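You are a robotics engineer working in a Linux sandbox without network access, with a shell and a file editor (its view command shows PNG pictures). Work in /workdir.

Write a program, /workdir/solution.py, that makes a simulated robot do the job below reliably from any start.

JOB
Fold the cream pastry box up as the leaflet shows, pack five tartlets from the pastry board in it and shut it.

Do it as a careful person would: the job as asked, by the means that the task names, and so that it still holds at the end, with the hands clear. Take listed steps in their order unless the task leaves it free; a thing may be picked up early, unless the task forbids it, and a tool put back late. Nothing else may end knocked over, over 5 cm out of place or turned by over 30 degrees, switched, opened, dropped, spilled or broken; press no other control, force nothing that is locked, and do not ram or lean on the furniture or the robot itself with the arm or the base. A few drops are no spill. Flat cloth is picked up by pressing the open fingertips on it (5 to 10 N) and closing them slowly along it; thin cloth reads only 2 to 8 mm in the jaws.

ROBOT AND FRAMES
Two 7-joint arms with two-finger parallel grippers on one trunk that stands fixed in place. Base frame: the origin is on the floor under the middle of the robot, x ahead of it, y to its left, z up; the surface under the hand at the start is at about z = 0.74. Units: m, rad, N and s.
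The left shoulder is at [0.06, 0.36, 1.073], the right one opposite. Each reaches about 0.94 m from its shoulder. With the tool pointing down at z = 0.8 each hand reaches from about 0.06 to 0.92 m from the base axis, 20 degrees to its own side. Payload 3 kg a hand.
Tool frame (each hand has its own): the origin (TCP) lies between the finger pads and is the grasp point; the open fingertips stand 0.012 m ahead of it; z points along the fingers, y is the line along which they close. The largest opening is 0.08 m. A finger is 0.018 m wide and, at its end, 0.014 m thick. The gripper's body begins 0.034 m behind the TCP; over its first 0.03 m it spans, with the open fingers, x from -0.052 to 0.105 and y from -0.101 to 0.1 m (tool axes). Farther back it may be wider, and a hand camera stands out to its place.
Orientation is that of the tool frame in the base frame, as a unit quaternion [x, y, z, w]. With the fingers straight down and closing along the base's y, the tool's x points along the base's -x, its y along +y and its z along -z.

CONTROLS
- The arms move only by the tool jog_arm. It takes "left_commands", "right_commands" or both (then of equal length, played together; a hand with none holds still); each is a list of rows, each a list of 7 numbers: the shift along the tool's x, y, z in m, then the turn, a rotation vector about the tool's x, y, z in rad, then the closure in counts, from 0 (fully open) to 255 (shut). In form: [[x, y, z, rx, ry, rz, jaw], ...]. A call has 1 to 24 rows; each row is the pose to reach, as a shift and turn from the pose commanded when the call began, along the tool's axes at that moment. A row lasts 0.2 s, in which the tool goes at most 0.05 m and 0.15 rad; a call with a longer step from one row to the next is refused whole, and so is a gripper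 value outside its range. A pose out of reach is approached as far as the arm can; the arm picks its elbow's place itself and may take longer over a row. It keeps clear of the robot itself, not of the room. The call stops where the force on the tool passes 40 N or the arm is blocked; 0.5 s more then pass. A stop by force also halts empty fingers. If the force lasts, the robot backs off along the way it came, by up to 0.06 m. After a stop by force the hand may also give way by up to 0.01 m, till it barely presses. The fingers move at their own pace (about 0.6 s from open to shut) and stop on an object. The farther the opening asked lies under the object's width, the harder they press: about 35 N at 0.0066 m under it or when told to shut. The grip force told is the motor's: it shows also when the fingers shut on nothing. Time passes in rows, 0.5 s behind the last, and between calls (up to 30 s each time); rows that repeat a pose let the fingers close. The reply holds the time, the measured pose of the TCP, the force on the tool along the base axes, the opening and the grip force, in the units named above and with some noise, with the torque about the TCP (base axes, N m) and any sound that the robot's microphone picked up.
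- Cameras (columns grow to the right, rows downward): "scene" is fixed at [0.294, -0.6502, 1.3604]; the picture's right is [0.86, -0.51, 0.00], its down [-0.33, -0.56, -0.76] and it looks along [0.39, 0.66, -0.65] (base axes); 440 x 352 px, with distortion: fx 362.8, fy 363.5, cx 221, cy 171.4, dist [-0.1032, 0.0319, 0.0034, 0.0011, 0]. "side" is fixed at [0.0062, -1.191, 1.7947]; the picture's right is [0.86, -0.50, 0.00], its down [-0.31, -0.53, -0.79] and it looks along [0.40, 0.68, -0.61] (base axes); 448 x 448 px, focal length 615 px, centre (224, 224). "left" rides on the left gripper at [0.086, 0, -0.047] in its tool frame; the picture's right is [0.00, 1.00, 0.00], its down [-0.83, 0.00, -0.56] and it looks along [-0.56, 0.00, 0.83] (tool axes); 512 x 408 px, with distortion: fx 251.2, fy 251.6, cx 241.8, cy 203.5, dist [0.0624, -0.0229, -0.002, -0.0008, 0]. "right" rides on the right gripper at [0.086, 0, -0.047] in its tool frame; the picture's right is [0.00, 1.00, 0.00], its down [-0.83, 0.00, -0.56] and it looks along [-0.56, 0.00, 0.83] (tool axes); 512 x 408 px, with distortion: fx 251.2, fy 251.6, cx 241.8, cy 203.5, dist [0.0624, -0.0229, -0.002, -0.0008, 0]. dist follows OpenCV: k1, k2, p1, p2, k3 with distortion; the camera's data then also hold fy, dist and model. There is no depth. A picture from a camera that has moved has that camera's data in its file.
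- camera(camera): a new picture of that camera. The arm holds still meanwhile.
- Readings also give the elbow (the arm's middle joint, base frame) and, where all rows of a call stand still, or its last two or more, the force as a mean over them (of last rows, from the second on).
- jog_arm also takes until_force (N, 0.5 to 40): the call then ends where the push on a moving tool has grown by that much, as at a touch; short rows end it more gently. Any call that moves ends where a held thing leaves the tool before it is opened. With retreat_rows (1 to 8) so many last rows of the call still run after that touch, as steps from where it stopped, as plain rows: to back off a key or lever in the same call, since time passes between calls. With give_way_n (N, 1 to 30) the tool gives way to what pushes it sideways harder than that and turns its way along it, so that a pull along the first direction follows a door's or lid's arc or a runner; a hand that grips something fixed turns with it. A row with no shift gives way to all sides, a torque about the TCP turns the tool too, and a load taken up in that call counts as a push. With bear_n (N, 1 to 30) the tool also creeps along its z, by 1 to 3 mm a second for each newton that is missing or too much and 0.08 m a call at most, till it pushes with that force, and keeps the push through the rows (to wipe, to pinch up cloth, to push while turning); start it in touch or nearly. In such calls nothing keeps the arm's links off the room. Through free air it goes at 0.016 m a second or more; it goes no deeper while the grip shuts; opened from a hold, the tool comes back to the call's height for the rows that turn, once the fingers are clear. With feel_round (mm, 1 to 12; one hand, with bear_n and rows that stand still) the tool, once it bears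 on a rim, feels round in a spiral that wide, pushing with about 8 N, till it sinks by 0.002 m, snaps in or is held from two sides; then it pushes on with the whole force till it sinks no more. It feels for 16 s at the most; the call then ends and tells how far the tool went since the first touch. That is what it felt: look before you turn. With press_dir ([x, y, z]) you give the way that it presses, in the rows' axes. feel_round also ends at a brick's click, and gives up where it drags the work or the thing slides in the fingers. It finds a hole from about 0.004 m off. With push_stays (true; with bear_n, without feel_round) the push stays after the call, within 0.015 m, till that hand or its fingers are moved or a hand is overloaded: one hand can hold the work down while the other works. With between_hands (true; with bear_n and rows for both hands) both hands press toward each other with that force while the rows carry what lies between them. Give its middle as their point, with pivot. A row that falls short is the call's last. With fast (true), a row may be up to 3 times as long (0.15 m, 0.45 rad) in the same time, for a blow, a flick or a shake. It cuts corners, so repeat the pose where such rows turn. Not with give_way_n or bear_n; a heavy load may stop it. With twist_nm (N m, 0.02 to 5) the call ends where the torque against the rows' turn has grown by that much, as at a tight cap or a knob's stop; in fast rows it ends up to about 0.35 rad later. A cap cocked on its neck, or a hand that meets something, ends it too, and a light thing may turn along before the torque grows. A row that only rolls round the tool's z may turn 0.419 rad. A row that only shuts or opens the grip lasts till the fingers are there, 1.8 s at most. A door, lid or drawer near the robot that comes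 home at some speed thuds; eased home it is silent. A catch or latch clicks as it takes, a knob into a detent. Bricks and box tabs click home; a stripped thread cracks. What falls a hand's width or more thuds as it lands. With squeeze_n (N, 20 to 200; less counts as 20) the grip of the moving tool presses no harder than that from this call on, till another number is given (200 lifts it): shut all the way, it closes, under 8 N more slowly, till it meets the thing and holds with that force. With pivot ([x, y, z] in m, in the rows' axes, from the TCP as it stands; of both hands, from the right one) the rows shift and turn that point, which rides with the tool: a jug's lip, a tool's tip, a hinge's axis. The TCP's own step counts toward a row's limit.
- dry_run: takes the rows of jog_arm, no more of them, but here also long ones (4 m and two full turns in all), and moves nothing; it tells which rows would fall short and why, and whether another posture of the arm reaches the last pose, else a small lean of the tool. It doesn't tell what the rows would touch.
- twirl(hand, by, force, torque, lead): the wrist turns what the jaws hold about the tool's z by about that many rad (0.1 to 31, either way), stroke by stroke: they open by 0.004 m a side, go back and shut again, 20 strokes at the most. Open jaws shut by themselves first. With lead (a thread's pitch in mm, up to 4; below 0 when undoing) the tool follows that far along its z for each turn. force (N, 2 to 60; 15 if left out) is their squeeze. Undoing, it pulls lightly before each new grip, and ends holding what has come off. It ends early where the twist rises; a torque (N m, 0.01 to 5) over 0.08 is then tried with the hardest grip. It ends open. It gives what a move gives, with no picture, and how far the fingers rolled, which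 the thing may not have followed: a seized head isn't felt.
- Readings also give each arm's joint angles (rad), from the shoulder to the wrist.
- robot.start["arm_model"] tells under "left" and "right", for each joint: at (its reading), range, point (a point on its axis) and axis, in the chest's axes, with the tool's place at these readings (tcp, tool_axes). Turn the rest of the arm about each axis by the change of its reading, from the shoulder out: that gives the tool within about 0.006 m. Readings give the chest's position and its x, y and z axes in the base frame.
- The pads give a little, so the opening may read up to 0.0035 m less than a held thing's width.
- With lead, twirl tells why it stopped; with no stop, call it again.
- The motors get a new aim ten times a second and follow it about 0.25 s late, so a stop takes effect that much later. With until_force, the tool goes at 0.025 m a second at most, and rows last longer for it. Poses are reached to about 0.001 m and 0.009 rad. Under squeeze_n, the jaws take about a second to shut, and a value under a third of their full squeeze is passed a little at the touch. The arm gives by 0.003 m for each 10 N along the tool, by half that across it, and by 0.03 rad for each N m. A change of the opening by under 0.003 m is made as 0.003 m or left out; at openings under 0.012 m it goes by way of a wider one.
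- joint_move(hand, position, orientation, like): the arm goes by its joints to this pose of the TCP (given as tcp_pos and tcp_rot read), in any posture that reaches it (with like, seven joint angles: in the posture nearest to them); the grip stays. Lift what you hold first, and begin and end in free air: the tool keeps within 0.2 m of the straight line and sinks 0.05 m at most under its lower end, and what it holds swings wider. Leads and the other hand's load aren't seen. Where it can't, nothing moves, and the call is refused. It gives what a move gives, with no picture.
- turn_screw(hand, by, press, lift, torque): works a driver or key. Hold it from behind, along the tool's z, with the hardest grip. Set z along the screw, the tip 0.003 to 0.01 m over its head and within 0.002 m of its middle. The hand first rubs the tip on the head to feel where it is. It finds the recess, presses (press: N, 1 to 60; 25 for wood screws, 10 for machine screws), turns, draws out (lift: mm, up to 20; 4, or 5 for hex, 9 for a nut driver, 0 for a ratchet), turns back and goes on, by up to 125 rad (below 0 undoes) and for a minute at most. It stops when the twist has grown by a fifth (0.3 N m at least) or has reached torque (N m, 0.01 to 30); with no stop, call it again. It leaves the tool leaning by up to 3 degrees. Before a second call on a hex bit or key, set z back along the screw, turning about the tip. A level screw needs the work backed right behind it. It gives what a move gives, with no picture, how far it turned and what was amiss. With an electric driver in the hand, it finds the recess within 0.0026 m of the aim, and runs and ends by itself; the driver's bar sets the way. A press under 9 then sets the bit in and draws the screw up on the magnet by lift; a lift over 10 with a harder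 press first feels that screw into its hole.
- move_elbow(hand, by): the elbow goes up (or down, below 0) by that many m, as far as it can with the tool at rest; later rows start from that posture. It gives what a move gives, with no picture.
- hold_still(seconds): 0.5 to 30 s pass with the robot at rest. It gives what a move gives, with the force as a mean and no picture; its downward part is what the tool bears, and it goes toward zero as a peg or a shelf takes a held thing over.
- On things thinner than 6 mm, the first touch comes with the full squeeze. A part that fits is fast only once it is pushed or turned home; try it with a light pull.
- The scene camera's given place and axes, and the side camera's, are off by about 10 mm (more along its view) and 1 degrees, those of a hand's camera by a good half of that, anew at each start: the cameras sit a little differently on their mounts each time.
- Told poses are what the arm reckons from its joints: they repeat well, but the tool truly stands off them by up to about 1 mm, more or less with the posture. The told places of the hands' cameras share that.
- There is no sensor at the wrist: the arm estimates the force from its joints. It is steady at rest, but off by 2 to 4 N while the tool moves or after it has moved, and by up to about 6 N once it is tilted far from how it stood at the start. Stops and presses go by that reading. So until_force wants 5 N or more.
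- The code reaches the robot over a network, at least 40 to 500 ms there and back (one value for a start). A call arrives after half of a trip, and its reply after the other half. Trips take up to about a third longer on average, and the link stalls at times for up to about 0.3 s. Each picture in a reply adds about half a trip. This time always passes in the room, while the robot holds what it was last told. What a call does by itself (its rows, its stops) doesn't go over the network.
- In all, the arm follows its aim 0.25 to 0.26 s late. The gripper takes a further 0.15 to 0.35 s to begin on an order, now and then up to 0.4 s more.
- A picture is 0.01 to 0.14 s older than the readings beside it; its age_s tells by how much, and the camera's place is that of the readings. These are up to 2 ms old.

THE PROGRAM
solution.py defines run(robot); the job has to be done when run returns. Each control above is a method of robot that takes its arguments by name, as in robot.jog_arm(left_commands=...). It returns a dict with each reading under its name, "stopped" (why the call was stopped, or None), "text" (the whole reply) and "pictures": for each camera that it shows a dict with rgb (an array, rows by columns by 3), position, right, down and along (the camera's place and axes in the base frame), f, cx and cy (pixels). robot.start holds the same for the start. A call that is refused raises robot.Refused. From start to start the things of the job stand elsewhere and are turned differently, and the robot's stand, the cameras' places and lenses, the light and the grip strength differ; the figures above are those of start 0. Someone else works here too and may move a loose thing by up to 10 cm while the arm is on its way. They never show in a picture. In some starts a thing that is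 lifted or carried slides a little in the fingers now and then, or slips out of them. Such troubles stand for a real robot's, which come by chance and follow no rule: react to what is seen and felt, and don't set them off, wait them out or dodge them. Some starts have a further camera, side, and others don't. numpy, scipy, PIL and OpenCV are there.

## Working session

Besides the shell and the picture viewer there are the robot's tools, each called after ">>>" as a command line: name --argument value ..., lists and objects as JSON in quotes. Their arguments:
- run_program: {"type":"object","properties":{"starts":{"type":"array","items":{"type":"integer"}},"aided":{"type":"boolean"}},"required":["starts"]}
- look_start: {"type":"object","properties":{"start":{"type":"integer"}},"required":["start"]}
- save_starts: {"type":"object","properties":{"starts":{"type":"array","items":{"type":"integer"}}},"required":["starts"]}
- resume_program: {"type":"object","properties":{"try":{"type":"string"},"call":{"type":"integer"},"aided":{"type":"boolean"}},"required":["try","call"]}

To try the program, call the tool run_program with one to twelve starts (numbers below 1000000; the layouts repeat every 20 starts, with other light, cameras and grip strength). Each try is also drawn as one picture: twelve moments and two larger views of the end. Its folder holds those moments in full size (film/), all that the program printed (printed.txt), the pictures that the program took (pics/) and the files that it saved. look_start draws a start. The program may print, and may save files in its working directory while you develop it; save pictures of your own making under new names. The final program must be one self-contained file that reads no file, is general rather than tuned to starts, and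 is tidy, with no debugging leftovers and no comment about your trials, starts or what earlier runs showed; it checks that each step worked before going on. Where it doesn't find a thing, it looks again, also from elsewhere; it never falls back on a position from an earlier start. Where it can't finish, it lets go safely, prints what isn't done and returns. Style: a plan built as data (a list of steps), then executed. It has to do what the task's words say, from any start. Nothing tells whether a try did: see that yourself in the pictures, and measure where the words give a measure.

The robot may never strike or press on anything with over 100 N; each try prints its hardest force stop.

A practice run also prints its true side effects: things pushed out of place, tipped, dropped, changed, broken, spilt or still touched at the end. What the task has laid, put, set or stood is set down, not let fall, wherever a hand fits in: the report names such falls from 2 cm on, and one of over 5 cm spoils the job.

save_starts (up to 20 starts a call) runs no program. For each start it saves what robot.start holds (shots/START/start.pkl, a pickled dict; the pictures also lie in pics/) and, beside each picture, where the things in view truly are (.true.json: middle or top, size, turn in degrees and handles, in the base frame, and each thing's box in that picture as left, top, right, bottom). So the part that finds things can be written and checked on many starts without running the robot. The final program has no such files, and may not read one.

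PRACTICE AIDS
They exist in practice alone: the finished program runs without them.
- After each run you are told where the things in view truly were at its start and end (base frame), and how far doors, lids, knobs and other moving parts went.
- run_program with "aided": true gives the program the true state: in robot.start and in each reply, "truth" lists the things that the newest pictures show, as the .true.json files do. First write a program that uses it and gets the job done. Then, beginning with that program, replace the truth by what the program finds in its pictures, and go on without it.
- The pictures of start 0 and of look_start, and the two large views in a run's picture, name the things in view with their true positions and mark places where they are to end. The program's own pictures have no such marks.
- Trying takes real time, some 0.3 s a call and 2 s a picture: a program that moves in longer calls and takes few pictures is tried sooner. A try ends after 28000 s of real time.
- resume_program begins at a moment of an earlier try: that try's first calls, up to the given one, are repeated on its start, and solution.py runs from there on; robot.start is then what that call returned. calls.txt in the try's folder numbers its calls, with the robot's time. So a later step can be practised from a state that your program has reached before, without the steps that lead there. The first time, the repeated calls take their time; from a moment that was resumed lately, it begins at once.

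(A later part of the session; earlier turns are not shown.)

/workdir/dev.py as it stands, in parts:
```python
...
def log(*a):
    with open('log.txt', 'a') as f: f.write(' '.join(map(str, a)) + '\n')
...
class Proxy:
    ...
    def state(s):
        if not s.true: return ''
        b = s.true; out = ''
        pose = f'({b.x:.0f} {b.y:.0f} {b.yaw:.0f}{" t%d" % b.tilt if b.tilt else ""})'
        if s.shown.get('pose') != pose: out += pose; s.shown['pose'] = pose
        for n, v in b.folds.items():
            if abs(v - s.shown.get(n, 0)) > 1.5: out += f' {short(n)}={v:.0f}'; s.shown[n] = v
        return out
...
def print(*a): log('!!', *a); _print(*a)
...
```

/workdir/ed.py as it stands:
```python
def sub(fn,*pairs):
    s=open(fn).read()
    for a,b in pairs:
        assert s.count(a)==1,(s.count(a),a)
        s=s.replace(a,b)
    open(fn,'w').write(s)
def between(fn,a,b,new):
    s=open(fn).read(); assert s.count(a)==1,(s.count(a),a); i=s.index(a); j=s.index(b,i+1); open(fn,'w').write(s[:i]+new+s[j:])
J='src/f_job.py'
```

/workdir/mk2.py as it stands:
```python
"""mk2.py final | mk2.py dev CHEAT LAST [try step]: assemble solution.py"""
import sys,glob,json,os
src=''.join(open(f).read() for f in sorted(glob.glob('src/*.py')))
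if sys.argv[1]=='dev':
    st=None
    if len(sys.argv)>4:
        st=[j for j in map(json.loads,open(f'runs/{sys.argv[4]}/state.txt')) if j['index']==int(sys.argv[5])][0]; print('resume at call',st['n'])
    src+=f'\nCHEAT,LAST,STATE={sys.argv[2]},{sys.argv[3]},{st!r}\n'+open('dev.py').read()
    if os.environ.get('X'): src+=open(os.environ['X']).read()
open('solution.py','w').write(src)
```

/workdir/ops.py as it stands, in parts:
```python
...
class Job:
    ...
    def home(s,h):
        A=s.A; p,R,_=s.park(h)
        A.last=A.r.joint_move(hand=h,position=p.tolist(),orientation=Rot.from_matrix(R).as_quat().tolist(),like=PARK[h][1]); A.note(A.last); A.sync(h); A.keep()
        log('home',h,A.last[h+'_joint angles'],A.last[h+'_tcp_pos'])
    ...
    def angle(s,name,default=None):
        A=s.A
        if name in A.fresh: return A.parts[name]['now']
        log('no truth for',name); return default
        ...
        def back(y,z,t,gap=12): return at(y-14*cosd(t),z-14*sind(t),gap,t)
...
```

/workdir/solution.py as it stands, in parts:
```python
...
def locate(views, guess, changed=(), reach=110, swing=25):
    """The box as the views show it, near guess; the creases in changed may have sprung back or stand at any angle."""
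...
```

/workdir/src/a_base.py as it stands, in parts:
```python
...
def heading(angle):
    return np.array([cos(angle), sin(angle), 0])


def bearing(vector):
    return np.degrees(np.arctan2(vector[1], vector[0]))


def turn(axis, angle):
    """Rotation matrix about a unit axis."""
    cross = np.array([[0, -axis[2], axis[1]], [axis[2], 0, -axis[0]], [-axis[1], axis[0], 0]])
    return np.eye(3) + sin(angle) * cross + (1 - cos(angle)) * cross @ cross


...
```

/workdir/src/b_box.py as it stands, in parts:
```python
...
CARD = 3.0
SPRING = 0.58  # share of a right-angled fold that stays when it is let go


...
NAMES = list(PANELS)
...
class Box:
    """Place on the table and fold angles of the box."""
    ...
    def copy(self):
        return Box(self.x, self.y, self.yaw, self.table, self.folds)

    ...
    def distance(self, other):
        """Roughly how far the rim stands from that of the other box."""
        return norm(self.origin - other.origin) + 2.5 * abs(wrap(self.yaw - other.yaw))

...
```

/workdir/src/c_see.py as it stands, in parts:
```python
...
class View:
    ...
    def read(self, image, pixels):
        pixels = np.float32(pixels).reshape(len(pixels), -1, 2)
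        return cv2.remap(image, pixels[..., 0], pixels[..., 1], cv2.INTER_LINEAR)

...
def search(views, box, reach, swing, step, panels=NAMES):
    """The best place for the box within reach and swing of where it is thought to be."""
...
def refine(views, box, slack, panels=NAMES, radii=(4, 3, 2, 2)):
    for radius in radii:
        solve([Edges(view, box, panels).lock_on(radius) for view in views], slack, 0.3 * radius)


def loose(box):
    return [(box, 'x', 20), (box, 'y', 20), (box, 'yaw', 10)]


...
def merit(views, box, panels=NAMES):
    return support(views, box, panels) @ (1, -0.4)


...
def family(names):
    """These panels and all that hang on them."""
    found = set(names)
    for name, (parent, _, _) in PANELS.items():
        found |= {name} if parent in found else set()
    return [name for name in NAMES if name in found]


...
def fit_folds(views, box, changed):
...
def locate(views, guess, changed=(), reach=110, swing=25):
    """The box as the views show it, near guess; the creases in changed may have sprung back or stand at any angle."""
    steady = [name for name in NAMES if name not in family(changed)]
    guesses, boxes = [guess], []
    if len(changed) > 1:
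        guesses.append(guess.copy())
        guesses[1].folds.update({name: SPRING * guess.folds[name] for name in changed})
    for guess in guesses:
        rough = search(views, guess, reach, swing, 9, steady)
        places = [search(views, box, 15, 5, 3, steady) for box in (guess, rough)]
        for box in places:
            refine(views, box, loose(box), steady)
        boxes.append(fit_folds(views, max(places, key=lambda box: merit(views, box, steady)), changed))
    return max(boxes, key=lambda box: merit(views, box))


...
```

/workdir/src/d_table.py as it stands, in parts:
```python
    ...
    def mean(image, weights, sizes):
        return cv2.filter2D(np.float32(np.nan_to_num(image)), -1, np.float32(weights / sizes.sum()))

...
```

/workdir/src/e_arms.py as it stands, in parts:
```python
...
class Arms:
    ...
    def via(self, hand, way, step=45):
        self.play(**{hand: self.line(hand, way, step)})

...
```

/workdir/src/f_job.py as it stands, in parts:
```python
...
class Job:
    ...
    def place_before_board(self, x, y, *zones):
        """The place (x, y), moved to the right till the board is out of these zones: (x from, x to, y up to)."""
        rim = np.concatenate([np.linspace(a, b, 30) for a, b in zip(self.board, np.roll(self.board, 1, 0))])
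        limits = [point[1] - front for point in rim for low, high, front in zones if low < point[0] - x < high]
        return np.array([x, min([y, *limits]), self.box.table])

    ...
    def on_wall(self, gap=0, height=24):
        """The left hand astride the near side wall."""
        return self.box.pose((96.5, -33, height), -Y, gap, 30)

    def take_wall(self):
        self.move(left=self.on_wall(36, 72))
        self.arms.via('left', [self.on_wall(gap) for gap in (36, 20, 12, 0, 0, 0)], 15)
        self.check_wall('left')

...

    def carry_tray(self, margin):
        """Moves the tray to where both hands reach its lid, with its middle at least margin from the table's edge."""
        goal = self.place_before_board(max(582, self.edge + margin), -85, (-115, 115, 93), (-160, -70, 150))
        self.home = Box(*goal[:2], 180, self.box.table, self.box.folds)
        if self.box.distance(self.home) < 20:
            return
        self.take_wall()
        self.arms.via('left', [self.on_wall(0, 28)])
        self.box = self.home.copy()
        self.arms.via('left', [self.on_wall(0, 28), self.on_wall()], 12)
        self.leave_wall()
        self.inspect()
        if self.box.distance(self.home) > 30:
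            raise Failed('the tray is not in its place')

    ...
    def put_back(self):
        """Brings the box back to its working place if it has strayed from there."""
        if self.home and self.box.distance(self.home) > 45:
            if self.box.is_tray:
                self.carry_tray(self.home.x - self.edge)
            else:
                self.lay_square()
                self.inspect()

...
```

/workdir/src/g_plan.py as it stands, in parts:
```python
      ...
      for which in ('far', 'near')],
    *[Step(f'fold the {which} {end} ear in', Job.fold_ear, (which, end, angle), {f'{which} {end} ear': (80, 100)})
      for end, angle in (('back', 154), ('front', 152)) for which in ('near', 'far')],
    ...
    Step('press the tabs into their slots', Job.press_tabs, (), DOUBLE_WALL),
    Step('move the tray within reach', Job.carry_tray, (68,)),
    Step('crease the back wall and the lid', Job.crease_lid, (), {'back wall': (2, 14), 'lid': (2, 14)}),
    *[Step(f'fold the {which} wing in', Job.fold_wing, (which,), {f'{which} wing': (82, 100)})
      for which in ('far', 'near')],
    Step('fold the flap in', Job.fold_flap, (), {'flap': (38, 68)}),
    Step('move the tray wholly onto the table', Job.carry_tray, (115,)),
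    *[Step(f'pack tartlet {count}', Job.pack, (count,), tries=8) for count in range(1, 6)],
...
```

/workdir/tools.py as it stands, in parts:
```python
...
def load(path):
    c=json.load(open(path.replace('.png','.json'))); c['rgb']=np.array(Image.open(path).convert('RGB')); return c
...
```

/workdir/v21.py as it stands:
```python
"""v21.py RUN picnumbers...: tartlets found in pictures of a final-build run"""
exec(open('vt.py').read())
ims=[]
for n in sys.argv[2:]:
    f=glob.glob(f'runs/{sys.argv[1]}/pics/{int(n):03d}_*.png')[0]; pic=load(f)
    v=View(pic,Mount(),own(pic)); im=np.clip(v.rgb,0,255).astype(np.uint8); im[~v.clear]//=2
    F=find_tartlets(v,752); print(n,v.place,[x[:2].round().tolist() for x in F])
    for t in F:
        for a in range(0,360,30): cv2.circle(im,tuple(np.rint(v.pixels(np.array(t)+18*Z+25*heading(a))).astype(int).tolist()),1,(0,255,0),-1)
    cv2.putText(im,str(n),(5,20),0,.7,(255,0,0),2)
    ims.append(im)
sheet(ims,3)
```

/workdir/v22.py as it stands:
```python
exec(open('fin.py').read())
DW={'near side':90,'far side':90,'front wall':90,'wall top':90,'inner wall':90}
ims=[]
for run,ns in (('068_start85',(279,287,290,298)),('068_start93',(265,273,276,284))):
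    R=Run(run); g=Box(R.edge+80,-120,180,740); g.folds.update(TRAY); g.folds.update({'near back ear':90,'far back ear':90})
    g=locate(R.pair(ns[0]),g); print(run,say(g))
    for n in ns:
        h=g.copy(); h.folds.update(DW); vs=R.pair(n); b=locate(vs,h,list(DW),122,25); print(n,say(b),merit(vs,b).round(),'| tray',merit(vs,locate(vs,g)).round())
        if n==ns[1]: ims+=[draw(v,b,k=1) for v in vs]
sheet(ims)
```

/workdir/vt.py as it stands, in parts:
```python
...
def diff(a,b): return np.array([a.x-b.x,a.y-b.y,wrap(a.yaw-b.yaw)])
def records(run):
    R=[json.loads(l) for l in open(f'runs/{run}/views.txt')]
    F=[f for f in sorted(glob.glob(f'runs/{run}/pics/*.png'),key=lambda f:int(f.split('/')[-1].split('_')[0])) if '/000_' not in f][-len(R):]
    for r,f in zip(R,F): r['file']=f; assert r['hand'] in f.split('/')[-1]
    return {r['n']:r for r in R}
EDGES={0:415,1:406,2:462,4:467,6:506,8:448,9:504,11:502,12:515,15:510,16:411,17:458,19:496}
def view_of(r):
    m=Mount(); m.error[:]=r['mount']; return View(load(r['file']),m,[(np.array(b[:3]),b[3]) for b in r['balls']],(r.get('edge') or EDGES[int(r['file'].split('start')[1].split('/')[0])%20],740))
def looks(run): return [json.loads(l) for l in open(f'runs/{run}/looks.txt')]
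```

View /workdir/tmp/a.png

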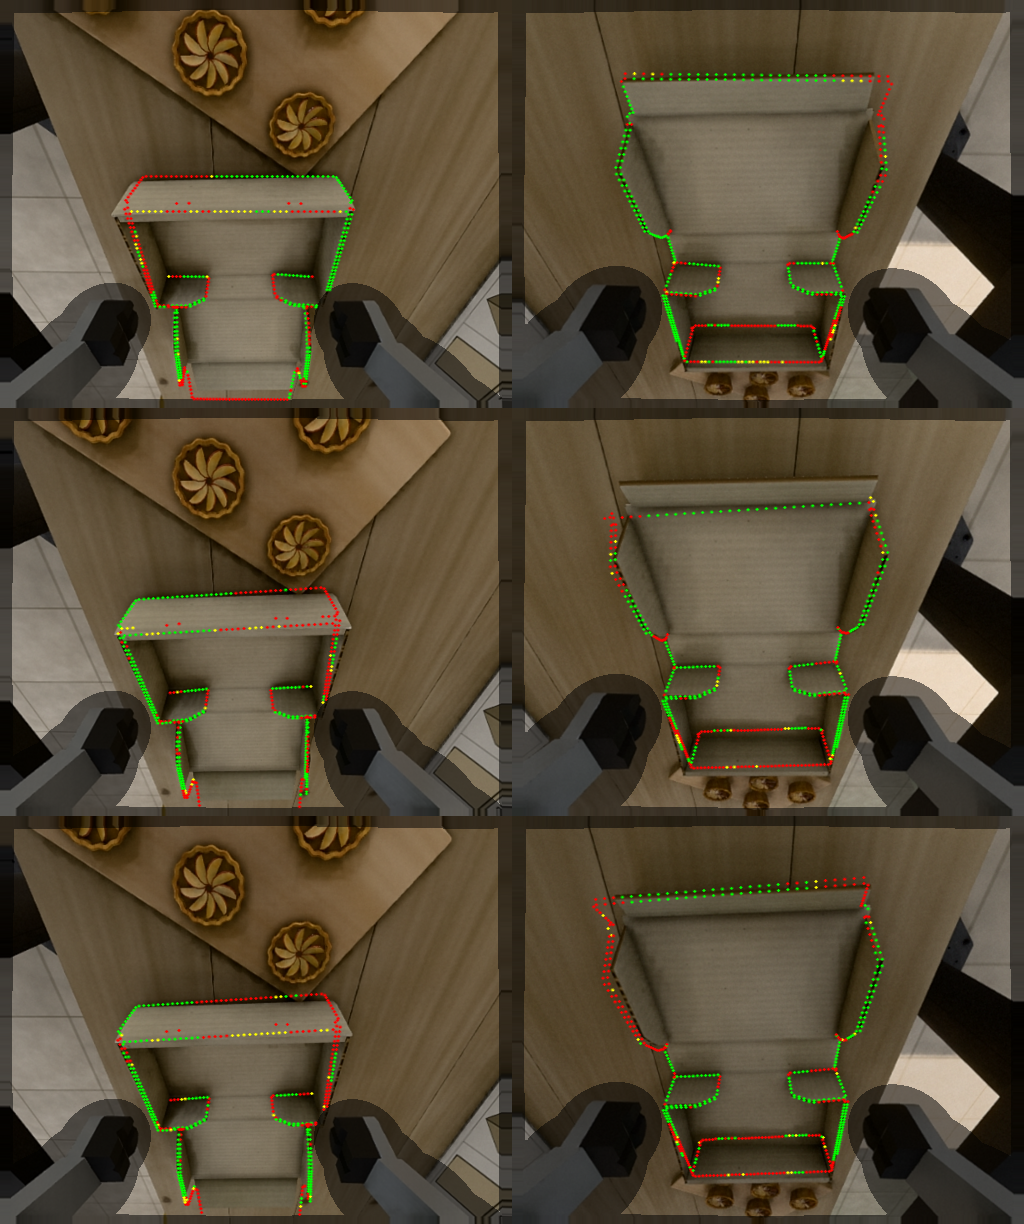

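```bash
cd /workdir && cat > v25.py <<'E'
exec(open('vt.py').read())
import os,re
for d in sorted(glob.glob('shots/*'),key=lambda d:int(d.split('/')[-1]) if d.split('/')[-1].isdigit() else -1):
    n=d.split('/')[-1]
    if not n.isdigit(): continue
    T={t['name']:t for f in glob.glob(d+'/pics/*.true.json')+glob.glob(d+'/*.true.json') for t in (lambda j:j if isinstance(j,list) else j.get('things',[]))(json.load(open(f)))}
    b=T.get('pastry board'); 
    if not b: print(n,list(T)[:3]); continue
    c=np.array(b['centre'])*1000; C=c+np.array([(-1,-1),(1,-1),(1,1),(-1,1)])*(80,125)@turn(Z,-b['yaw'])[:2]
    rim=np.concatenate([np.linspace(a,b,30) for a,b in zip(C,np.roll(C,1,0))]); e=EDGES.get(int(n)%20)
    def place(x,y,*zones): return min([y]+[p[1]-f for p in rim for lo,hi,f in zones if lo<p[0]-x<hi])
    xs=(max(582,e+68),max(582,e+115)) if e else (582,625)
    print(n,e,C[C[:,1].argmin()][:2].round(),[(x,round(place(x,-85,(-115,115,93),(-160,-70,150))),round(place(x,999,(-115,115,0)))) for x in xs])
E
python3 v25.py; for r in runs/065_start* runs/061_start6[357]; do echo $r $(python3 - <<E
import re
t=open('$r/log.txt').read(); out=[]; y=None
for l in t.split('\n'):
    m=re.search(r'\|\((\d+) (-?\d+) ',l)
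    if m: y=m.group(2)
    m=re.match(r'-- (1[5-9]|2[056])',l)
    if m: out.append(f'{m.group(1)}:{y}')
print(*out)
E
); done
```

```text
0 ['cream pastry box', 'tartlet', 'cream pastry box inside']
1 406 [726. 119.] [(582, -85, 132), (582, -85, 132)]
2 462 [715. 118.] [(582, -85, 126), (582, -85, 126)]
3 None [522.  11.] [(582, -85, 11), (625, -139, 11)]
4 467 [595. -18.] [(582, -111, -18), (582, -111, -18)]
5 ['cream pastry box', 'tartlet', 'cream pastry box inside']
6 ['cream pastry box', 'tartlet', 'cream pastry box inside']
7 None [641.   4.] [(582, -89, 4), (625, -89, 4)]
8 448 [570. 158.] [(582, -85, 158), (582, -85, 158)]
9 504 [797.  60.] [(582, -85, 109), (619, -85, 94)]
10 None [807.  80.] [(582, -85, 88), (625, -85, 85)]
11 ['cream pastry box', 'tartlet', 'cream pastry box inside']
12 ['cream pastry box', 'tartlet', 'cream pastry box inside']
13 ['cream pastry box', 'tartlet', 'cream pastry box inside']
14 ['cream pastry box', 'tartlet', 'cream pastry box inside']
15 ['cream pastry box', 'tartlet', 'cream pastry box inside']
16 411 [525.  84.] [(582, -85, 84), (582, -85, 84)]
17 ['cream pastry box', 'tartlet', 'cream pastry box inside']
18 None [726.  91.] [(582, -85, 102), (625, -85, 91)]
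19 ['cream pastry box', 'tartlet', 'cream pastry box inside']
runs/065_start60 15:-86 16:-87 17:-87 18:-86 19:-84 20:-84 25:-84 26:-77
runs/065_start73 15:-84 16:-84 17:-82 18:-81 19:-78 20:-78 25:-78 26:-72
runs/065_start74 15:-84 16:-85 17:-84 18:-83 19:-79 20:-79 25:-79 26:-72
runs/065_start77 15:-86 16:-87 17:-86 18:-86 19:-75 20:-75 25:-75 26:-69
runs/065_start78 15:-84 16:-84 17:-84 18:-84 19:-83 20:-83 25:-83 26:-77
runs/065_start81 15:-84 16:-84 17:-84 18:-83 19:-80 20:-80 25:-80 26:-73
runs/061_start63 15:-83 16:-84 17:-83 18:-82 19:-79 20:-79 25:-80 26:-74
runs/061_start65 15:-84 16:-83 17:-83 18:-81 19:-77 20:-85 25:-84 26:-77
runs/061_start67 15:-90 16:-90 17:-90 18:-89 19:-87 20:-87 25:-87 26:-85
```

```bash
cd /workdir && cat mt.py; ls shots/0 shots/0/pics; python3 - <<'E'
import json,glob
for n in (0,5,6,11,12,13,14,15,17,19):
    for f in glob.glob(f'/workdir/shots/{n}/pics/*.true.json')[:1]:
        j=json.load(open(f)); print(n,[(t['centre'][:2],t['yaw']) for t in j if t['name']=='tartlet'][:5])
E
```

```text
"""mt.py first last [snap|X=..,Y=..,E=..]: run steps of the plan on my own model (looks replaced by truth)"""
import sys,glob,os
src=''.join(open(f).read() for f in sorted(glob.glob('src/*.py')))
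CHEAT,LAST,STATE=0,99,None
exec(src+open('dev.py').read())
def log(*a): _print(' '.join(map(str,a))[:260])
from sim import Sim
import kin
first,last=int(sys.argv[1]),int(sys.argv[2]); arg=sys.argv[3] if len(sys.argv)>3 else ''
o={k:float(v) for k,v in(a.split('=') for a in (sys.argv[4] if 'pkl' in arg and len(sys.argv)>4 else arg).split(',') if '=' in a)}
E=o.get('E',415)
robot=Sim((o.get('X',530)/1000,o.get('Y',-203)/1000),o.get('A',180),edge=E/1000,snap=arg if 'pkl' in arg else None,keep=o.get('K',0.65))
P=Proxy(robot); job=P.job=Job(P); job.edge=E; job.box=P.true.copy(); by=o.get('B',0); job.board=np.array([[500,by,752],[800,by,752],[800,by+160,752],[500,by+160,752.]])
ERR=np.array([o.get('dx',0),o.get('dy',0),o.get('da',0)])
def look(self,hands,changed=()):
    T=P.true; d=T.axes@[*ERR[:2],0]; self.box=Box(T.x+d[0],T.y+d[1],T.yaw+ERR[2],740.+o.get('dz',0),T.folds); return [None]
Job.look=look; Job.picture=lambda s,h:None; Job.measure_room=lambda s:None; adjust_mounts=lambda v,b:True; report=lambda *a:None; job.arms.clicks=2
if 'pkl' in arg: job.arms.aim={h:Pose(robot.cmd[h][0]*1000,robot.cmd[h][1],max(0,2000*robot.jaw[h])) for h in HANDS}
else:
    for h in HANDS: job.arms.elbow_out(h,job.parked(h))
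look(job,0)
if os.environ.get('X'): exec(open(os.environ['X']).read())
for i in range(first,last+1):
    if PLAN[i].action in(Job.pack,Job.feel_table): continue
    step=PLAN[i]._replace(tries=int(o.get('T',1))); PLAN[i]=step
    ok=job.carry_out(step); robot.save(f'tmp/{os.environ.get("N","m")}{i+1}.pkl')
robot.sheet('tmp/a.png',eye=(0.35,-0.35,0.25))
shots/0:
pics
start.pkl

shots/0/pics:
000_left.json
000_left.png
000_left.true.json
000_right.json
000_right.png
000_right.true.json
000_scene.json
000_scene.png
000_scene.true.json
000_side.json
000_side.png
000_side.true.jsonTraceback (most recent call last):
  File "<stdin>", line 4, in <module>
TypeError: string indices must be integers, not 'str'
```

```bash
cd /workdir && cat > v25.py <<'E'
exec(open('vt.py').read())
for n in range(20):
    d=f'shots/{n}'; things=[t for f in glob.glob(d+'/pics/*.true.json') for t in (lambda j:j if isinstance(j,list) else j.get('things',[]))(json.load(open(f)))]
    T={tuple(t['centre']) for t in things if t['name']=='tartlet'}; T=np.array(list(T))*1000
    B=[t for t in things if t['name']=='pastry board']
    if B: c=np.array(B[0]['centre'])*1000; yaw=B[0]['yaw']
    else:
        m=T.mean(0); u=np.linalg.svd(T[:,:2]-m[:2])[2][0]; yaw=bearing(u)+90; s=(T-m)@heading(yaw); c=m-heading(yaw)*(s.max()+s.min())/-2
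    C=c+np.array([(-1,-1),(1,-1),(1,1),(-1,1)])*(80,125)@turn(Z,-yaw)[:2]
    rim=np.concatenate([np.linspace(a,b,30) for a,b in zip(C,np.roll(C,1,0))]); e=EDGES.get(n) or {3:430,5:510,7:430,10:508,13:410}.get(n,450)
    def place(x,y,*zones): return min([y]+[p[1]-f for p in rim for lo,hi,f in zones if lo<p[0]-x<hi])
    print(n,len(T),e,C[C[:,1].argmin()][:2].round(),[(x,round(place(x,-85,(-115,115,93),(-160,-70,150))),round(place(x,999,(-115,115,0)))) for x in (max(582,e+68),max(582,e+115))])
E
python3 v25.py; ls tmp/*.pkl | tr '\n' ' '
```

```text
0 5 415 [743. 113.] [(582, -85, 129), (582, -85, 129)]
1 5 406 [726. 119.] [(582, -85, 132), (582, -85, 132)]
2 5 462 [715. 118.] [(582, -85, 126), (582, -85, 126)]
3 5 430 [522.  11.] [(582, -85, 11), (582, -85, 11)]
4 5 467 [595. -18.] [(582, -111, -18), (582, -111, -18)]
5 5 510 [641. 171.] [(582, -85, 171), (625, -85, 171)]
6 5 506 [687.  38.] [(582, -85, 38), (621, -85, 38)]
7 5 430 [641.   4.] [(582, -89, 4), (582, -89, 4)]
8 5 448 [570. 158.] [(582, -85, 158), (582, -85, 158)]
9 5 504 [797.  60.] [(582, -85, 109), (619, -85, 94)]
10 5 508 [807.  80.] [(582, -85, 88), (623, -85, 85)]
11 5 502 [658.  67.] [(582, -85, 67), (617, -85, 67)]
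12 5 515 [861. -34.] [(583, -85, 999), (630, -124, -31)]
13 5 410 [750. 104.] [(582, -85, 123), (582, -85, 123)]
14 5 450 [608. 185.] [(582, -85, 185), (582, -85, 185)]
15 5 510 [789. 139.] [(582, -85, 240), (625, -85, 196)]
16 5 411 [525.  84.] [(582, -85, 84), (582, -85, 84)]
17 5 458 [769. 153.] [(582, -85, 180), (582, -85, 180)]
18 5 450 [726.  91.] [(582, -85, 102), (582, -85, 102)]
19 5 496 [766.  56.] [(582, -85, 88), (611, -85, 74)]
tmp/a10.pkl tmp/a11.pkl tmp/a12.pkl tmp/a13.pkl tmp/a14.pkl tmp/a15.pkl tmp/a16.pkl tmp/a17.pkl tmp/a18.pkl tmp/a19.pkl tmp/a20.pkl tmp/a3.pkl tmp/a4.pkl tmp/a5.pkl tmp/a6.pkl tmp/a7.pkl tmp/a8.pkl tmp/a9.pkl tmp/b10.pkl tmp/b11.pkl tmp/b12.pkl tmp/b13.pkl tmp/b14.pkl tmp/b15.pkl tmp/b16.pkl tmp/b17.pkl tmp/b18.pkl tmp/b19.pkl tmp/b20.pkl tmp/b3.pkl tmp/b4.pkl tmp/b5.pkl tmp/b6.pkl tmp/b7.pkl tmp/b8.pkl tmp/b9.pkl tmp/c27.pkl tmp/d27.pkl tmp/e14.pkl tmp/e15.pkl tmp/ears.pkl tmp/front.pkl tmp/frontup.pkl tmp/lidup.pkl tmp/m3.pkl tmp/rolled.pkl tmp/shut.pkl tmp/sides.pkl tmp/tray.pkl tmp/tucked.pkl tmp/tv.pkl tmp/wings.pkl 
```

```bash
cd /workdir && python3 - <<'E'
import json,glob,re
import numpy as np
for r in ('060_start72','058_start72','057_start44','057_start52','061_start67','061_start63'):
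    try: S=[json.loads(l) for l in open(f'/workdir/runs/{r}/state.txt')]
    except Exception as e: print(r,e); continue
    print(r,S[-1]['edge'],np.round(S[-1]['board'])[:,:2].tolist(),[(s['index'],round(s['box']['x']),round(s['box']['y'])) for s in S if s['index'] in (5,14,16,20,21,26)])
E
grep -n "def " kin.py | head -20; (N=r python3 mt.py 15 20 tmp/a15.pkl E=467,B=-31 2>&1 | grep -- '^--\|!!\|reach' | cut -c1-160) 
```

```text
060_start72 509.0 [[718.0, -37.0], [877.0, -28.0], [864.0, 221.0], [705.0, 213.0]] [(14, 582, -117), (16, 582, -83), (20, 575, -75), (21, 626, -120), (26, 624, -120)]
058_start72 510.0 [[719.0, -37.0], [879.0, -28.0], [866.0, 221.0], [706.0, 213.0]] [(5, 584, -186), (14, 604, -118), (16, 582, -83), (20, 575, -75), (21, 624, -118)]
057_start44 460.0 [[791.0, 138.0], [690.0, 262.0], [496.0, 105.0], [597.0, -20.0]] [(5, 539, -224), (14, 541, -158), (16, 582, -107), (20, 575, -102), (21, 575, -102), (26, 575, -101)]
057_start52 508.0 [[700.0, -29.0], [860.0, -29.0], [860.0, 221.0], [700.0, 221.0]] [(5, 590, -184), (14, 592, -117), (16, 583, -84), (20, 579, -76), (21, 623, -122)]
061_start67 411.0 [[643.0, 2.0], [730.0, 137.0], [520.0, 273.0], [433.0, 139.0]] [(5, 527, -205), (14, 532, -142), (16, 582, -90), (20, 585, -88), (21, 585, -88), (26, 585, -88)]
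061_start63 462.0 [[774.0, 32.0], [757.0, 192.0], [509.0, 165.0], [526.0, 6.0]] [(5, 538, -197), (14, 534, -131), (16, 583, -85), (20, 582, -81), (21, 582, -81), (26, 582, -80)]
6:def _T(a,d,al,th):
12:def chain(q):
18:def mir(hand,p,R):
20:def fk(hand,q):
23:def ik(hand,p,R,q0=None,it=200,pull=0.02):
41:def caps(hand,q):
48:def clearance(ql,qr,skip_fing=True):
55:def lowest(hand,q):
60:def swivel(q):
64:def ik_sw(hand,p,R,sw,q=None):
73:def margin(q): return float(np.minimum(q-LO,HI-q).min())
74:def postures(hand,p,R,n=40,seed=0):
== 15 move the tray within reach (after call 0)
-- 15 ok attempts=1 
-- 16 ok attempts=1 BW=8 lid=6
-- 17 ok attempts=1 FW=92
-- 18 ok attempts=1 NW=92
-- 19 ok attempts=1 flap=52
-- 20 ok attempts=1 
```

```bash
cd /workdir && python3 - <<'E'
from ed import *
sub('src/b_box.py',("SPRING = 0.58  # share of a right-angled fold that stays when it is let go\n",""))
sub('src/c_see.py',
('''    """The box as the views show it, near guess; the creases in changed may have sprung back or stand at any angle."""
    steady = [name for name in NAMES if name not in family(changed)]
    guesses, boxes = [guess], []
    if len(changed) > 1:
        guesses.append(guess.copy())
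        guesses[1].folds.update({name: SPRING * guess.folds[name] for name in changed})
    for guess in guesses:
        rough = search(views, guess, reach, swing, 9, steady)
        places = [search(views, box, 15, 5, 3, steady) for box in (guess, rough)]
        for box in places:
            refine(views, box, loose(box), steady)
        boxes.append(fit_folds(views, max(places, key=lambda box: merit(views, box, steady)), changed))
    return max(boxes, key=lambda box: merit(views, box))
''','''    """The box as the views show it, near guess; the creases in changed may stand at any angle.

    A chain of creases is also fitted from square, which wins a near tie, and from sprung back.
    """
    steady = [name for name in NAMES if name not in family(changed)]
    starts, fits = [({}, 0)], []
    if len(changed) > 1:
        starts += [(dict.fromkeys(changed, angle), favour) for angle, favour in ((90, 25), (52, 0))]
    for folds, favour in starts:
        start = guess.copy()
        start.folds.update(folds)
        rough = search(views, start, reach, swing, 9, steady)
        places = [search(views, box, 15, 5, 3, steady) for box in (start, rough)]
        for box in places:
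            refine(views, box, loose(box), steady)
        box = fit_folds(views, max(places, key=lambda box: merit(views, box, steady)), changed)
        fits.append((merit(views, box) + favour, box))
    return max(fits, key=lambda fit: fit[0])[1]
'''))
sub('src/f_job.py',
('''    def carry_tray(self, margin):
        """Moves the tray to where both hands reach its lid, with its middle at least margin from the table's edge."""
        goal = self.place_before_board(max(582, self.edge + margin), -85, (-115, 115, 93), (-160, -70, 150))
        self.home = Box(*goal[:2], 180, self.box.table, self.box.folds)
        if self.box.distance(self.home) < 20:
            return
        self.take_wall()
        self.arms.via('left', [self.on_wall(0, 28)])
        self.box = self.home.copy()
''','''    def place_tray(self, from_edge, from_board):
        """Sets the tray where both hands reach its lid, its middle at least so far from the table's edge and board."""
        goal = self.place_before_board(max(582, self.edge + from_edge), -85, (-115, 115, from_board), (-160, -70, 150))
        self.home = Box(*goal[:2], 180, self.box.table)
        if self.box.distance(self.home) > 18:
            self.carry_tray()

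    def carry_tray(self):
        self.take_wall()
        self.arms.via('left', [self.on_wall(0, 28)])
        self.box = Box(self.home.x, self.home.y, 180, self.box.table, self.box.folds)
'''),
("self.carry_tray(self.home.x - self.edge)","self.carry_tray()"))
sub('src/g_plan.py',
("Job.carry_tray, (68,))","Job.place_tray, (68, 106))"),("Job.carry_tray, (115,))","Job.place_tray, (115, 93))"),
("{'flap': (38, 68)}","{'flap': (38, 90)}"),("ear': (80, 100)}","ear': (80, 106)}"),("wing': (82, 100)}","wing': (82, 106)}"))
E
grep -n "carry_tray\|self.home" src/f_job.py; python3 v21.py 068_start85 405 408 410 412 421 423 425 427 440
```

```text
19:        self.overview, self.edge, self.board, self.home = {}, None, None, None
160:                self.home = self.box.copy()
342:            self.home = held
443:        self.home = Box(*goal[:2], 180, self.box.table)
444:        if self.box.distance(self.home) > 18:
445:            self.carry_tray()
447:    def carry_tray(self):
450:        self.box = Box(self.home.x, self.home.y, 180, self.box.table, self.box.folds)
454:        if self.box.distance(self.home) > 30:
773:        if self.home and self.box.distance(self.home) > 45:
775:                self.carry_tray()
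405 [603.4 -41.  975.4] [[662.0, -125.0], [580.0, -125.0]]
408 [ 733.4  385.2 1121.9] [[802.0, 348.0], [786.0, 259.0], [723.0, 322.0], [584.0, -113.0], [666.0, -114.0]]
410 [638.6 326.8 916.4] [[790.0, 258.0], [804.0, 347.0], [725.0, 322.0]]
412 [637.  327.8 844.2] []
421 [604.6 -40.3 976.7] [[662.0, -125.0], [580.0, -125.0]]
423 [ 674.9  296.6 1122.5] [[786.0, 259.0], [802.0, 347.0], [691.0, 241.0], [582.0, -114.0], [666.0, -116.0]]
425 [609.  257.4 916.8] [[694.0, 240.0], [789.0, 258.0]]
427 [607.4 257.8 845. ] [[695.0, 240.0]]
440 [603.8 -40.9 975. ] [[662.0, -125.0], [580.0, -124.0], [581.0, -54.0]]
```

View /workdir/tmp/a.png

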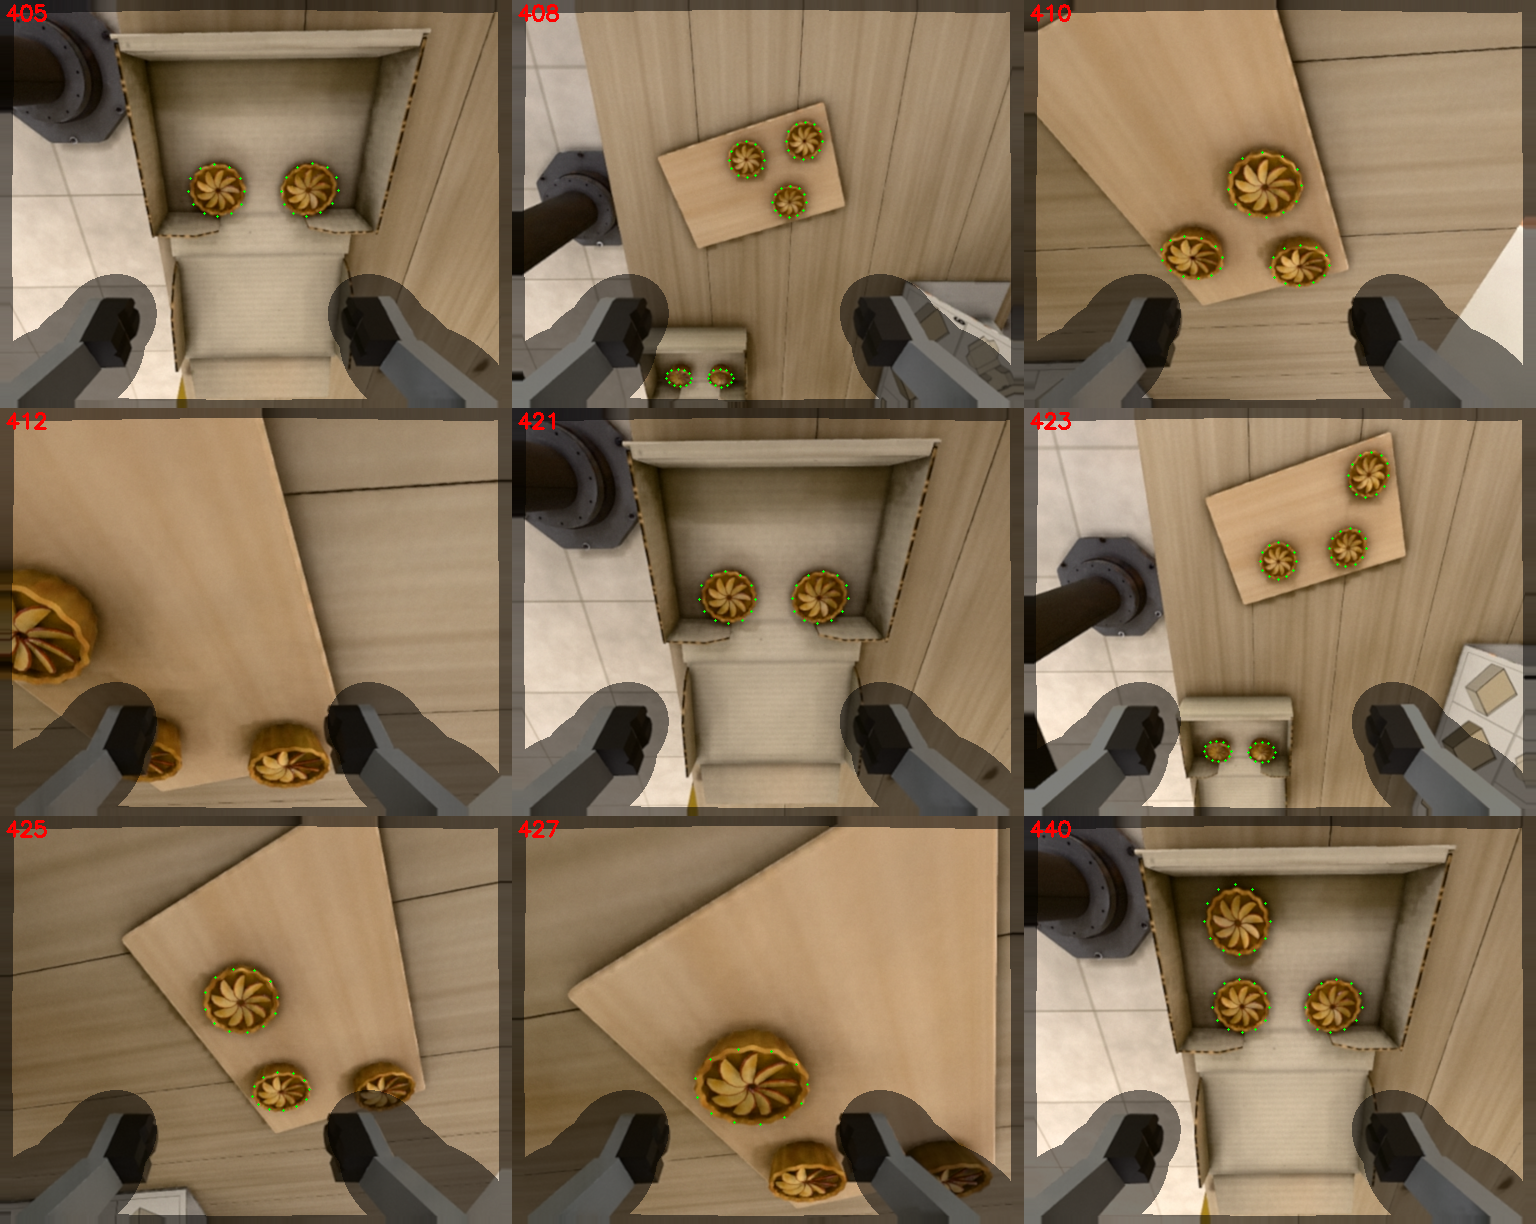

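```bash
cd /workdir && python3 v22.py && cat > v26.py <<'E'
exec(open('vt.py').read())
import os
def f(b,ch): return '/'.join(f'{b.folds[n]:.0f}' for n in ch[-3:])
for run in sys.argv[1:]:
    run=os.path.basename(run); R=records(run)
    for l in looks(run):
        ch=l['changed']
        if len(ch)<2 or not l['views'] or not l['true']: continue
        vs=[view_of(R[n]) for n in l['views']]; g=Box(**l['guess']); T=Box(**l['true']); t=time.time()
        b=locate(vs,g,ch,122,25); print(run,l['step'][:10],'true',f(T,ch),'guess',f(g,ch),'got',f(b,ch),diff(b,T),f'{time.time()-t:.0f}s',flush=True)
E
(python3 v26.py runs/058_start49 runs/059_start{42,49} > tmp/o1.txt &  python3 v26.py runs/059_start{56,72} runs/061_start74 > tmp/o2.txt; wait); cat tmp/o1.txt tmp/o2.txt; python3 mk2.py final; awk 'length>120{print FILENAME": "FNR": "length}' solution.py
```

```text
068_start85 (601 -115 179) NS=90 FS=90 NFE=90 FFE=90 NBE=90 FBE=90 FW=90 WT=86 IW=94 BW=0 lid=0 flap=0 NW=0 FW=0
279 (602 -115 179) NS=85 FS=91 NFE=90 FFE=93 NBE=90 FBE=92 FW=87 WT=99 IW=89 BW=0 lid=0 flap=0 NW=0 FW=0 315.0 | tray 318.0
287 (602 -115 179) NS=86 FS=91 NFE=90 FFE=93 NBE=90 FBE=91 FW=88 WT=100 IW=91 BW=0 lid=0 flap=0 NW=0 FW=0 318.0 | tray 316.0
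290 (601 -115 179) NS=86 FS=89 NFE=90 FFE=93 NBE=87 FBE=90 FW=90 WT=99 IW=90 BW=0 lid=0 flap=0 NW=0 FW=0 284.0 | tray 283.0
298 (601 -116 179) NS=86 FS=90 NFE=84 FFE=93 NBE=90 FBE=92 FW=89 WT=98 IW=90 BW=0 lid=0 flap=0 NW=0 FW=0 326.0 | tray 319.0
068_start93 (538 -109 179) NS=90 FS=90 NFE=90 FFE=90 NBE=93 FBE=91 FW=90 WT=86 IW=94 BW=0 lid=0 flap=0 NW=0 FW=0
265 (539 -109 179) NS=87 FS=90 NFE=90 FFE=87 NBE=90 FBE=91 FW=88 WT=99 IW=90 BW=0 lid=0 flap=0 NW=0 FW=0 333.0 | tray 315.0
273 (539 -109 179) NS=89 FS=90 NFE=84 FFE=93 NBE=93 FBE=91 FW=87 WT=99 IW=90 BW=0 lid=0 flap=0 NW=0 FW=0 325.0 | tray 319.0
276 (539 -109 179) NS=89 FS=90 NFE=90 FFE=93 NBE=93 FBE=91 FW=87 WT=99 IW=90 BW=0 lid=0 flap=0 NW=0 FW=0 334.0 | tray 315.0
284 (539 -109 179) NS=88 FS=90 NFE=90 FFE=93 NBE=93 FBE=91 FW=89 WT=99 IW=90 BW=0 lid=0 flap=0 NW=0 FW=0 323.0 | tray 307.0
058_start49 raise the  true 90/70/105 guess 90/90/90 got 84/99/90 [-0.41 -0.08 -0.14] 4s
058_start49 raise the  true 90/70/105 guess 66/95/52 got 90/65/109 [-0.8   0.34  0.09] 4s
058_start49 raise the  true 52/54/59 guess 99/93/52 got 55/22/91 [-0.45  0.31  0.  ] 4s
058_start49 raise the  true 52/54/59 guess 48/83/29 got 50/81/31 [-0.26  0.83  0.01] 4s
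059_start42 raise the  true 52/58/38 guess 90/90/90 got 52/75/22 [-0.46 -0.04 -0.09] 4s
059_start42 raise the  true 52/58/38 guess 52/75/22 got 51/75/21 [-0.83  0.38 -0.15] 4s
059_start42 raise the  true 90/81/98 guess 90/90/90 got 86/100/90 [-0.55 -0.44 -0.16] 4s
059_start42 press the  true 89/87/92 guess 90/90/90 got 86/100/90 [-0.25 -0.46 -0.2 ] 4s
059_start42 crease the true 4/6 guess 8/8 got 5/5 [-0.3   0.04  0.38] 3s
059_start42 shut the l true 87/93/87 guess 90/90/86 got 89/92/76 [-0.03  0.09  0.2 ] 4s
059_start49 raise the  true 90/77/102 guess 90/90/90 got 85/100/90 [ 0.05 -0.3  -0.03] 4s
059_start49 press the  true 89/83/96 guess 90/90/90 got 85/100/90 [-0.19  0.43 -0.22] 4s
059_start49 crease the true 5/5 guess 8/8 got 5/5 [ 0.82  0.06 -0.33] 3s
059_start49 shut the l true 54/52/43 guess 90/90/86 got 51/53/39 [ 1.07  0.25 -0.06] 4s
059_start49 shut the l true 54/52/43 guess 51/51/46 got 48/57/37 [ 0.7  -0.07 -0.01] 4s
059_start49 shut the l true 87/92/87 guess 90/90/86 got 89/92/77 [ 0.53  0.27 -0.43] 4s
059_start56 raise the  true 90/81/98 guess 90/90/90 got 92/99/91 [ 0.77 -0.27  0.16] 4s
059_start56 press the  true 89/87/92 guess 90/90/90 got 87/99/90 [ 0.62 -0.1   0.14] 4s
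059_start56 crease the true 4/6 guess 8/8 got 4/6 [ 0.74 -0.43  0.44] 3s
059_start56 shut the l true 54/51/44 guess 90/90/86 got 52/52/42 [ 0.32 -0.58 -0.52] 4s
059_start56 shut the l true 54/51/44 guess 52/53/38 got 51/52/43 [ 0.6   0.12 -0.7 ] 4s
059_start56 shut the l true 87/92/88 guess 90/90/86 got 88/91/76 [ 1.52 -0.54 -0.61] 4s
059_start72 raise the  true 52/55/38 guess 90/90/90 got 57/4/88 [ 0.3  -0.96  0.41] 4s
059_start72 raise the  true 52/55/38 guess 52/51/45 got 50/91/1 [ 0.73 -1.08  0.42] 4s
059_start72 raise the  true 90/76/102 guess 90/90/90 got 88/99/89 [-0.67 -0.97  0.77] 4s
059_start72 press the  true 90/81/98 guess 90/90/90 got 86/100/90 [-0.5  -0.12  0.66] 4s
059_start72 crease the true 5/5 guess 8/8 got 5/5 [-0.34 -0.25  0.49] 3s
061_start74 raise the  true 90/78/101 guess 90/90/90 got 88/99/90 [ 0.14 -0.71 -0.4 ] 4s
061_start74 press the  true 89/90/90 guess 90/90/90 got 92/99/90 [-0.48 -0.44 -0.28] 4s
061_start74 crease the true 4/6 guess 8/8 got 2/9 [ 0.57 -1.54 -0.02] 3s
061_start74 shut the l true 87/88/90 guess 90/90/86 got 84/90/50 [ 0.6  -1.2  -0.15] 4s
061_start74 shut the l true 87/88/90 guess 84/90/50 got 87/87/64 [ 0.88 -0.94 -0.31] 3s
061_start74 shut the l true 87/88/90 guess 90/90/86 got 86/89/49 [ 0.63 -0.55 -0.55] 4s
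```

```bash
cd /workdir && python3 - <<'E'
from ed import *
sub('src/c_see.py',
('''    A chain of creases is also fitted from square, which wins a near tie, and from sprung back.
''','''    A chain of creases is also fitted from square and from sprung back; a square one wins a near tie.
'''),
('''    starts, fits = [({}, 0)], []
    if len(changed) > 1:
        starts += [(dict.fromkeys(changed, angle), favour) for angle, favour in ((90, 25), (52, 0))]
    for folds, favour in starts:
        start = guess.copy()
        start.folds.update(folds)
''','''    fits = []
    for folds in [{}] + [dict.fromkeys(changed, angle) for angle in (90, 52) if len(changed) > 1]:
        start = guess.copy()
        start.folds.update(folds)
'''),
('''        box = fit_folds(views, max(places, key=lambda box: merit(views, box, steady)), changed)
        fits.append((merit(views, box) + favour, box))
    return max(fits, key=lambda fit: fit[0])[1]
''','''        fits.append(fit_folds(views, max(places, key=lambda box: merit(views, box, steady)), changed))
    return max(fits, key=lambda box: merit(views, box) + 25 * all(box.folds[name] > 75 for name in changed))
'''))
E
(python3 v26.py runs/058_start49 runs/059_start{42,49} > tmp/o1.txt &  python3 v26.py runs/059_start{56,72} runs/061_start74 > tmp/o2.txt; wait); cat tmp/o1.txt tmp/o2.txt | cut -d' ' -f1,4-9; python3 mk2.py final; awk 'length>120{print FILENAME": "FNR": "length}' solution.py; cp solution.py tmp/final_v2.py
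```

```text
058_start49  true 90/70/105 guess 90/90/90 got
058_start49  true 90/70/105 guess 66/95/52 got
058_start49  true 52/54/59 guess 99/93/52 got
058_start49  true 52/54/59 guess 48/83/29 got
059_start42  true 52/58/38 guess 90/90/90 got
059_start42  true 52/58/38 guess 52/75/22 got
059_start42  true 90/81/98 guess 90/90/90 got
059_start42  true 89/87/92 guess 90/90/90 got
059_start42 true 4/6 guess 8/8 got 5/5
059_start42 l true 87/93/87 guess 90/90/86 got
059_start49  true 90/77/102 guess 90/90/90 got
059_start49  true 89/83/96 guess 90/90/90 got
059_start49 true 5/5 guess 8/8 got 5/5
059_start49 l true 54/52/43 guess 90/90/86 got
059_start49 l true 54/52/43 guess 51/51/46 got
059_start49 l true 87/92/87 guess 90/90/86 got
059_start56  true 90/81/98 guess 90/90/90 got
059_start56  true 89/87/92 guess 90/90/90 got
059_start56 true 4/6 guess 8/8 got 4/6
059_start56 l true 54/51/44 guess 90/90/86 got
059_start56 l true 54/51/44 guess 52/53/38 got
059_start56 l true 87/92/88 guess 90/90/86 got
059_start72  true 52/55/38 guess 90/90/90 got
059_start72  true 52/55/38 guess 52/51/45 got
059_start72  true 90/76/102 guess 90/90/90 got
059_start72  true 90/81/98 guess 90/90/90 got
059_start72 true 5/5 guess 8/8 got 5/5
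061_start74  true 90/78/101 guess 90/90/90 got
061_start74  true 89/90/90 guess 90/90/90 got
061_start74 true 4/6 guess 8/8 got 2/9
061_start74 l true 87/88/90 guess 90/90/86 got
061_start74 l true 87/88/90 guess 84/90/50 got
061_start74 l true 87/88/90 guess 90/90/86 got
```

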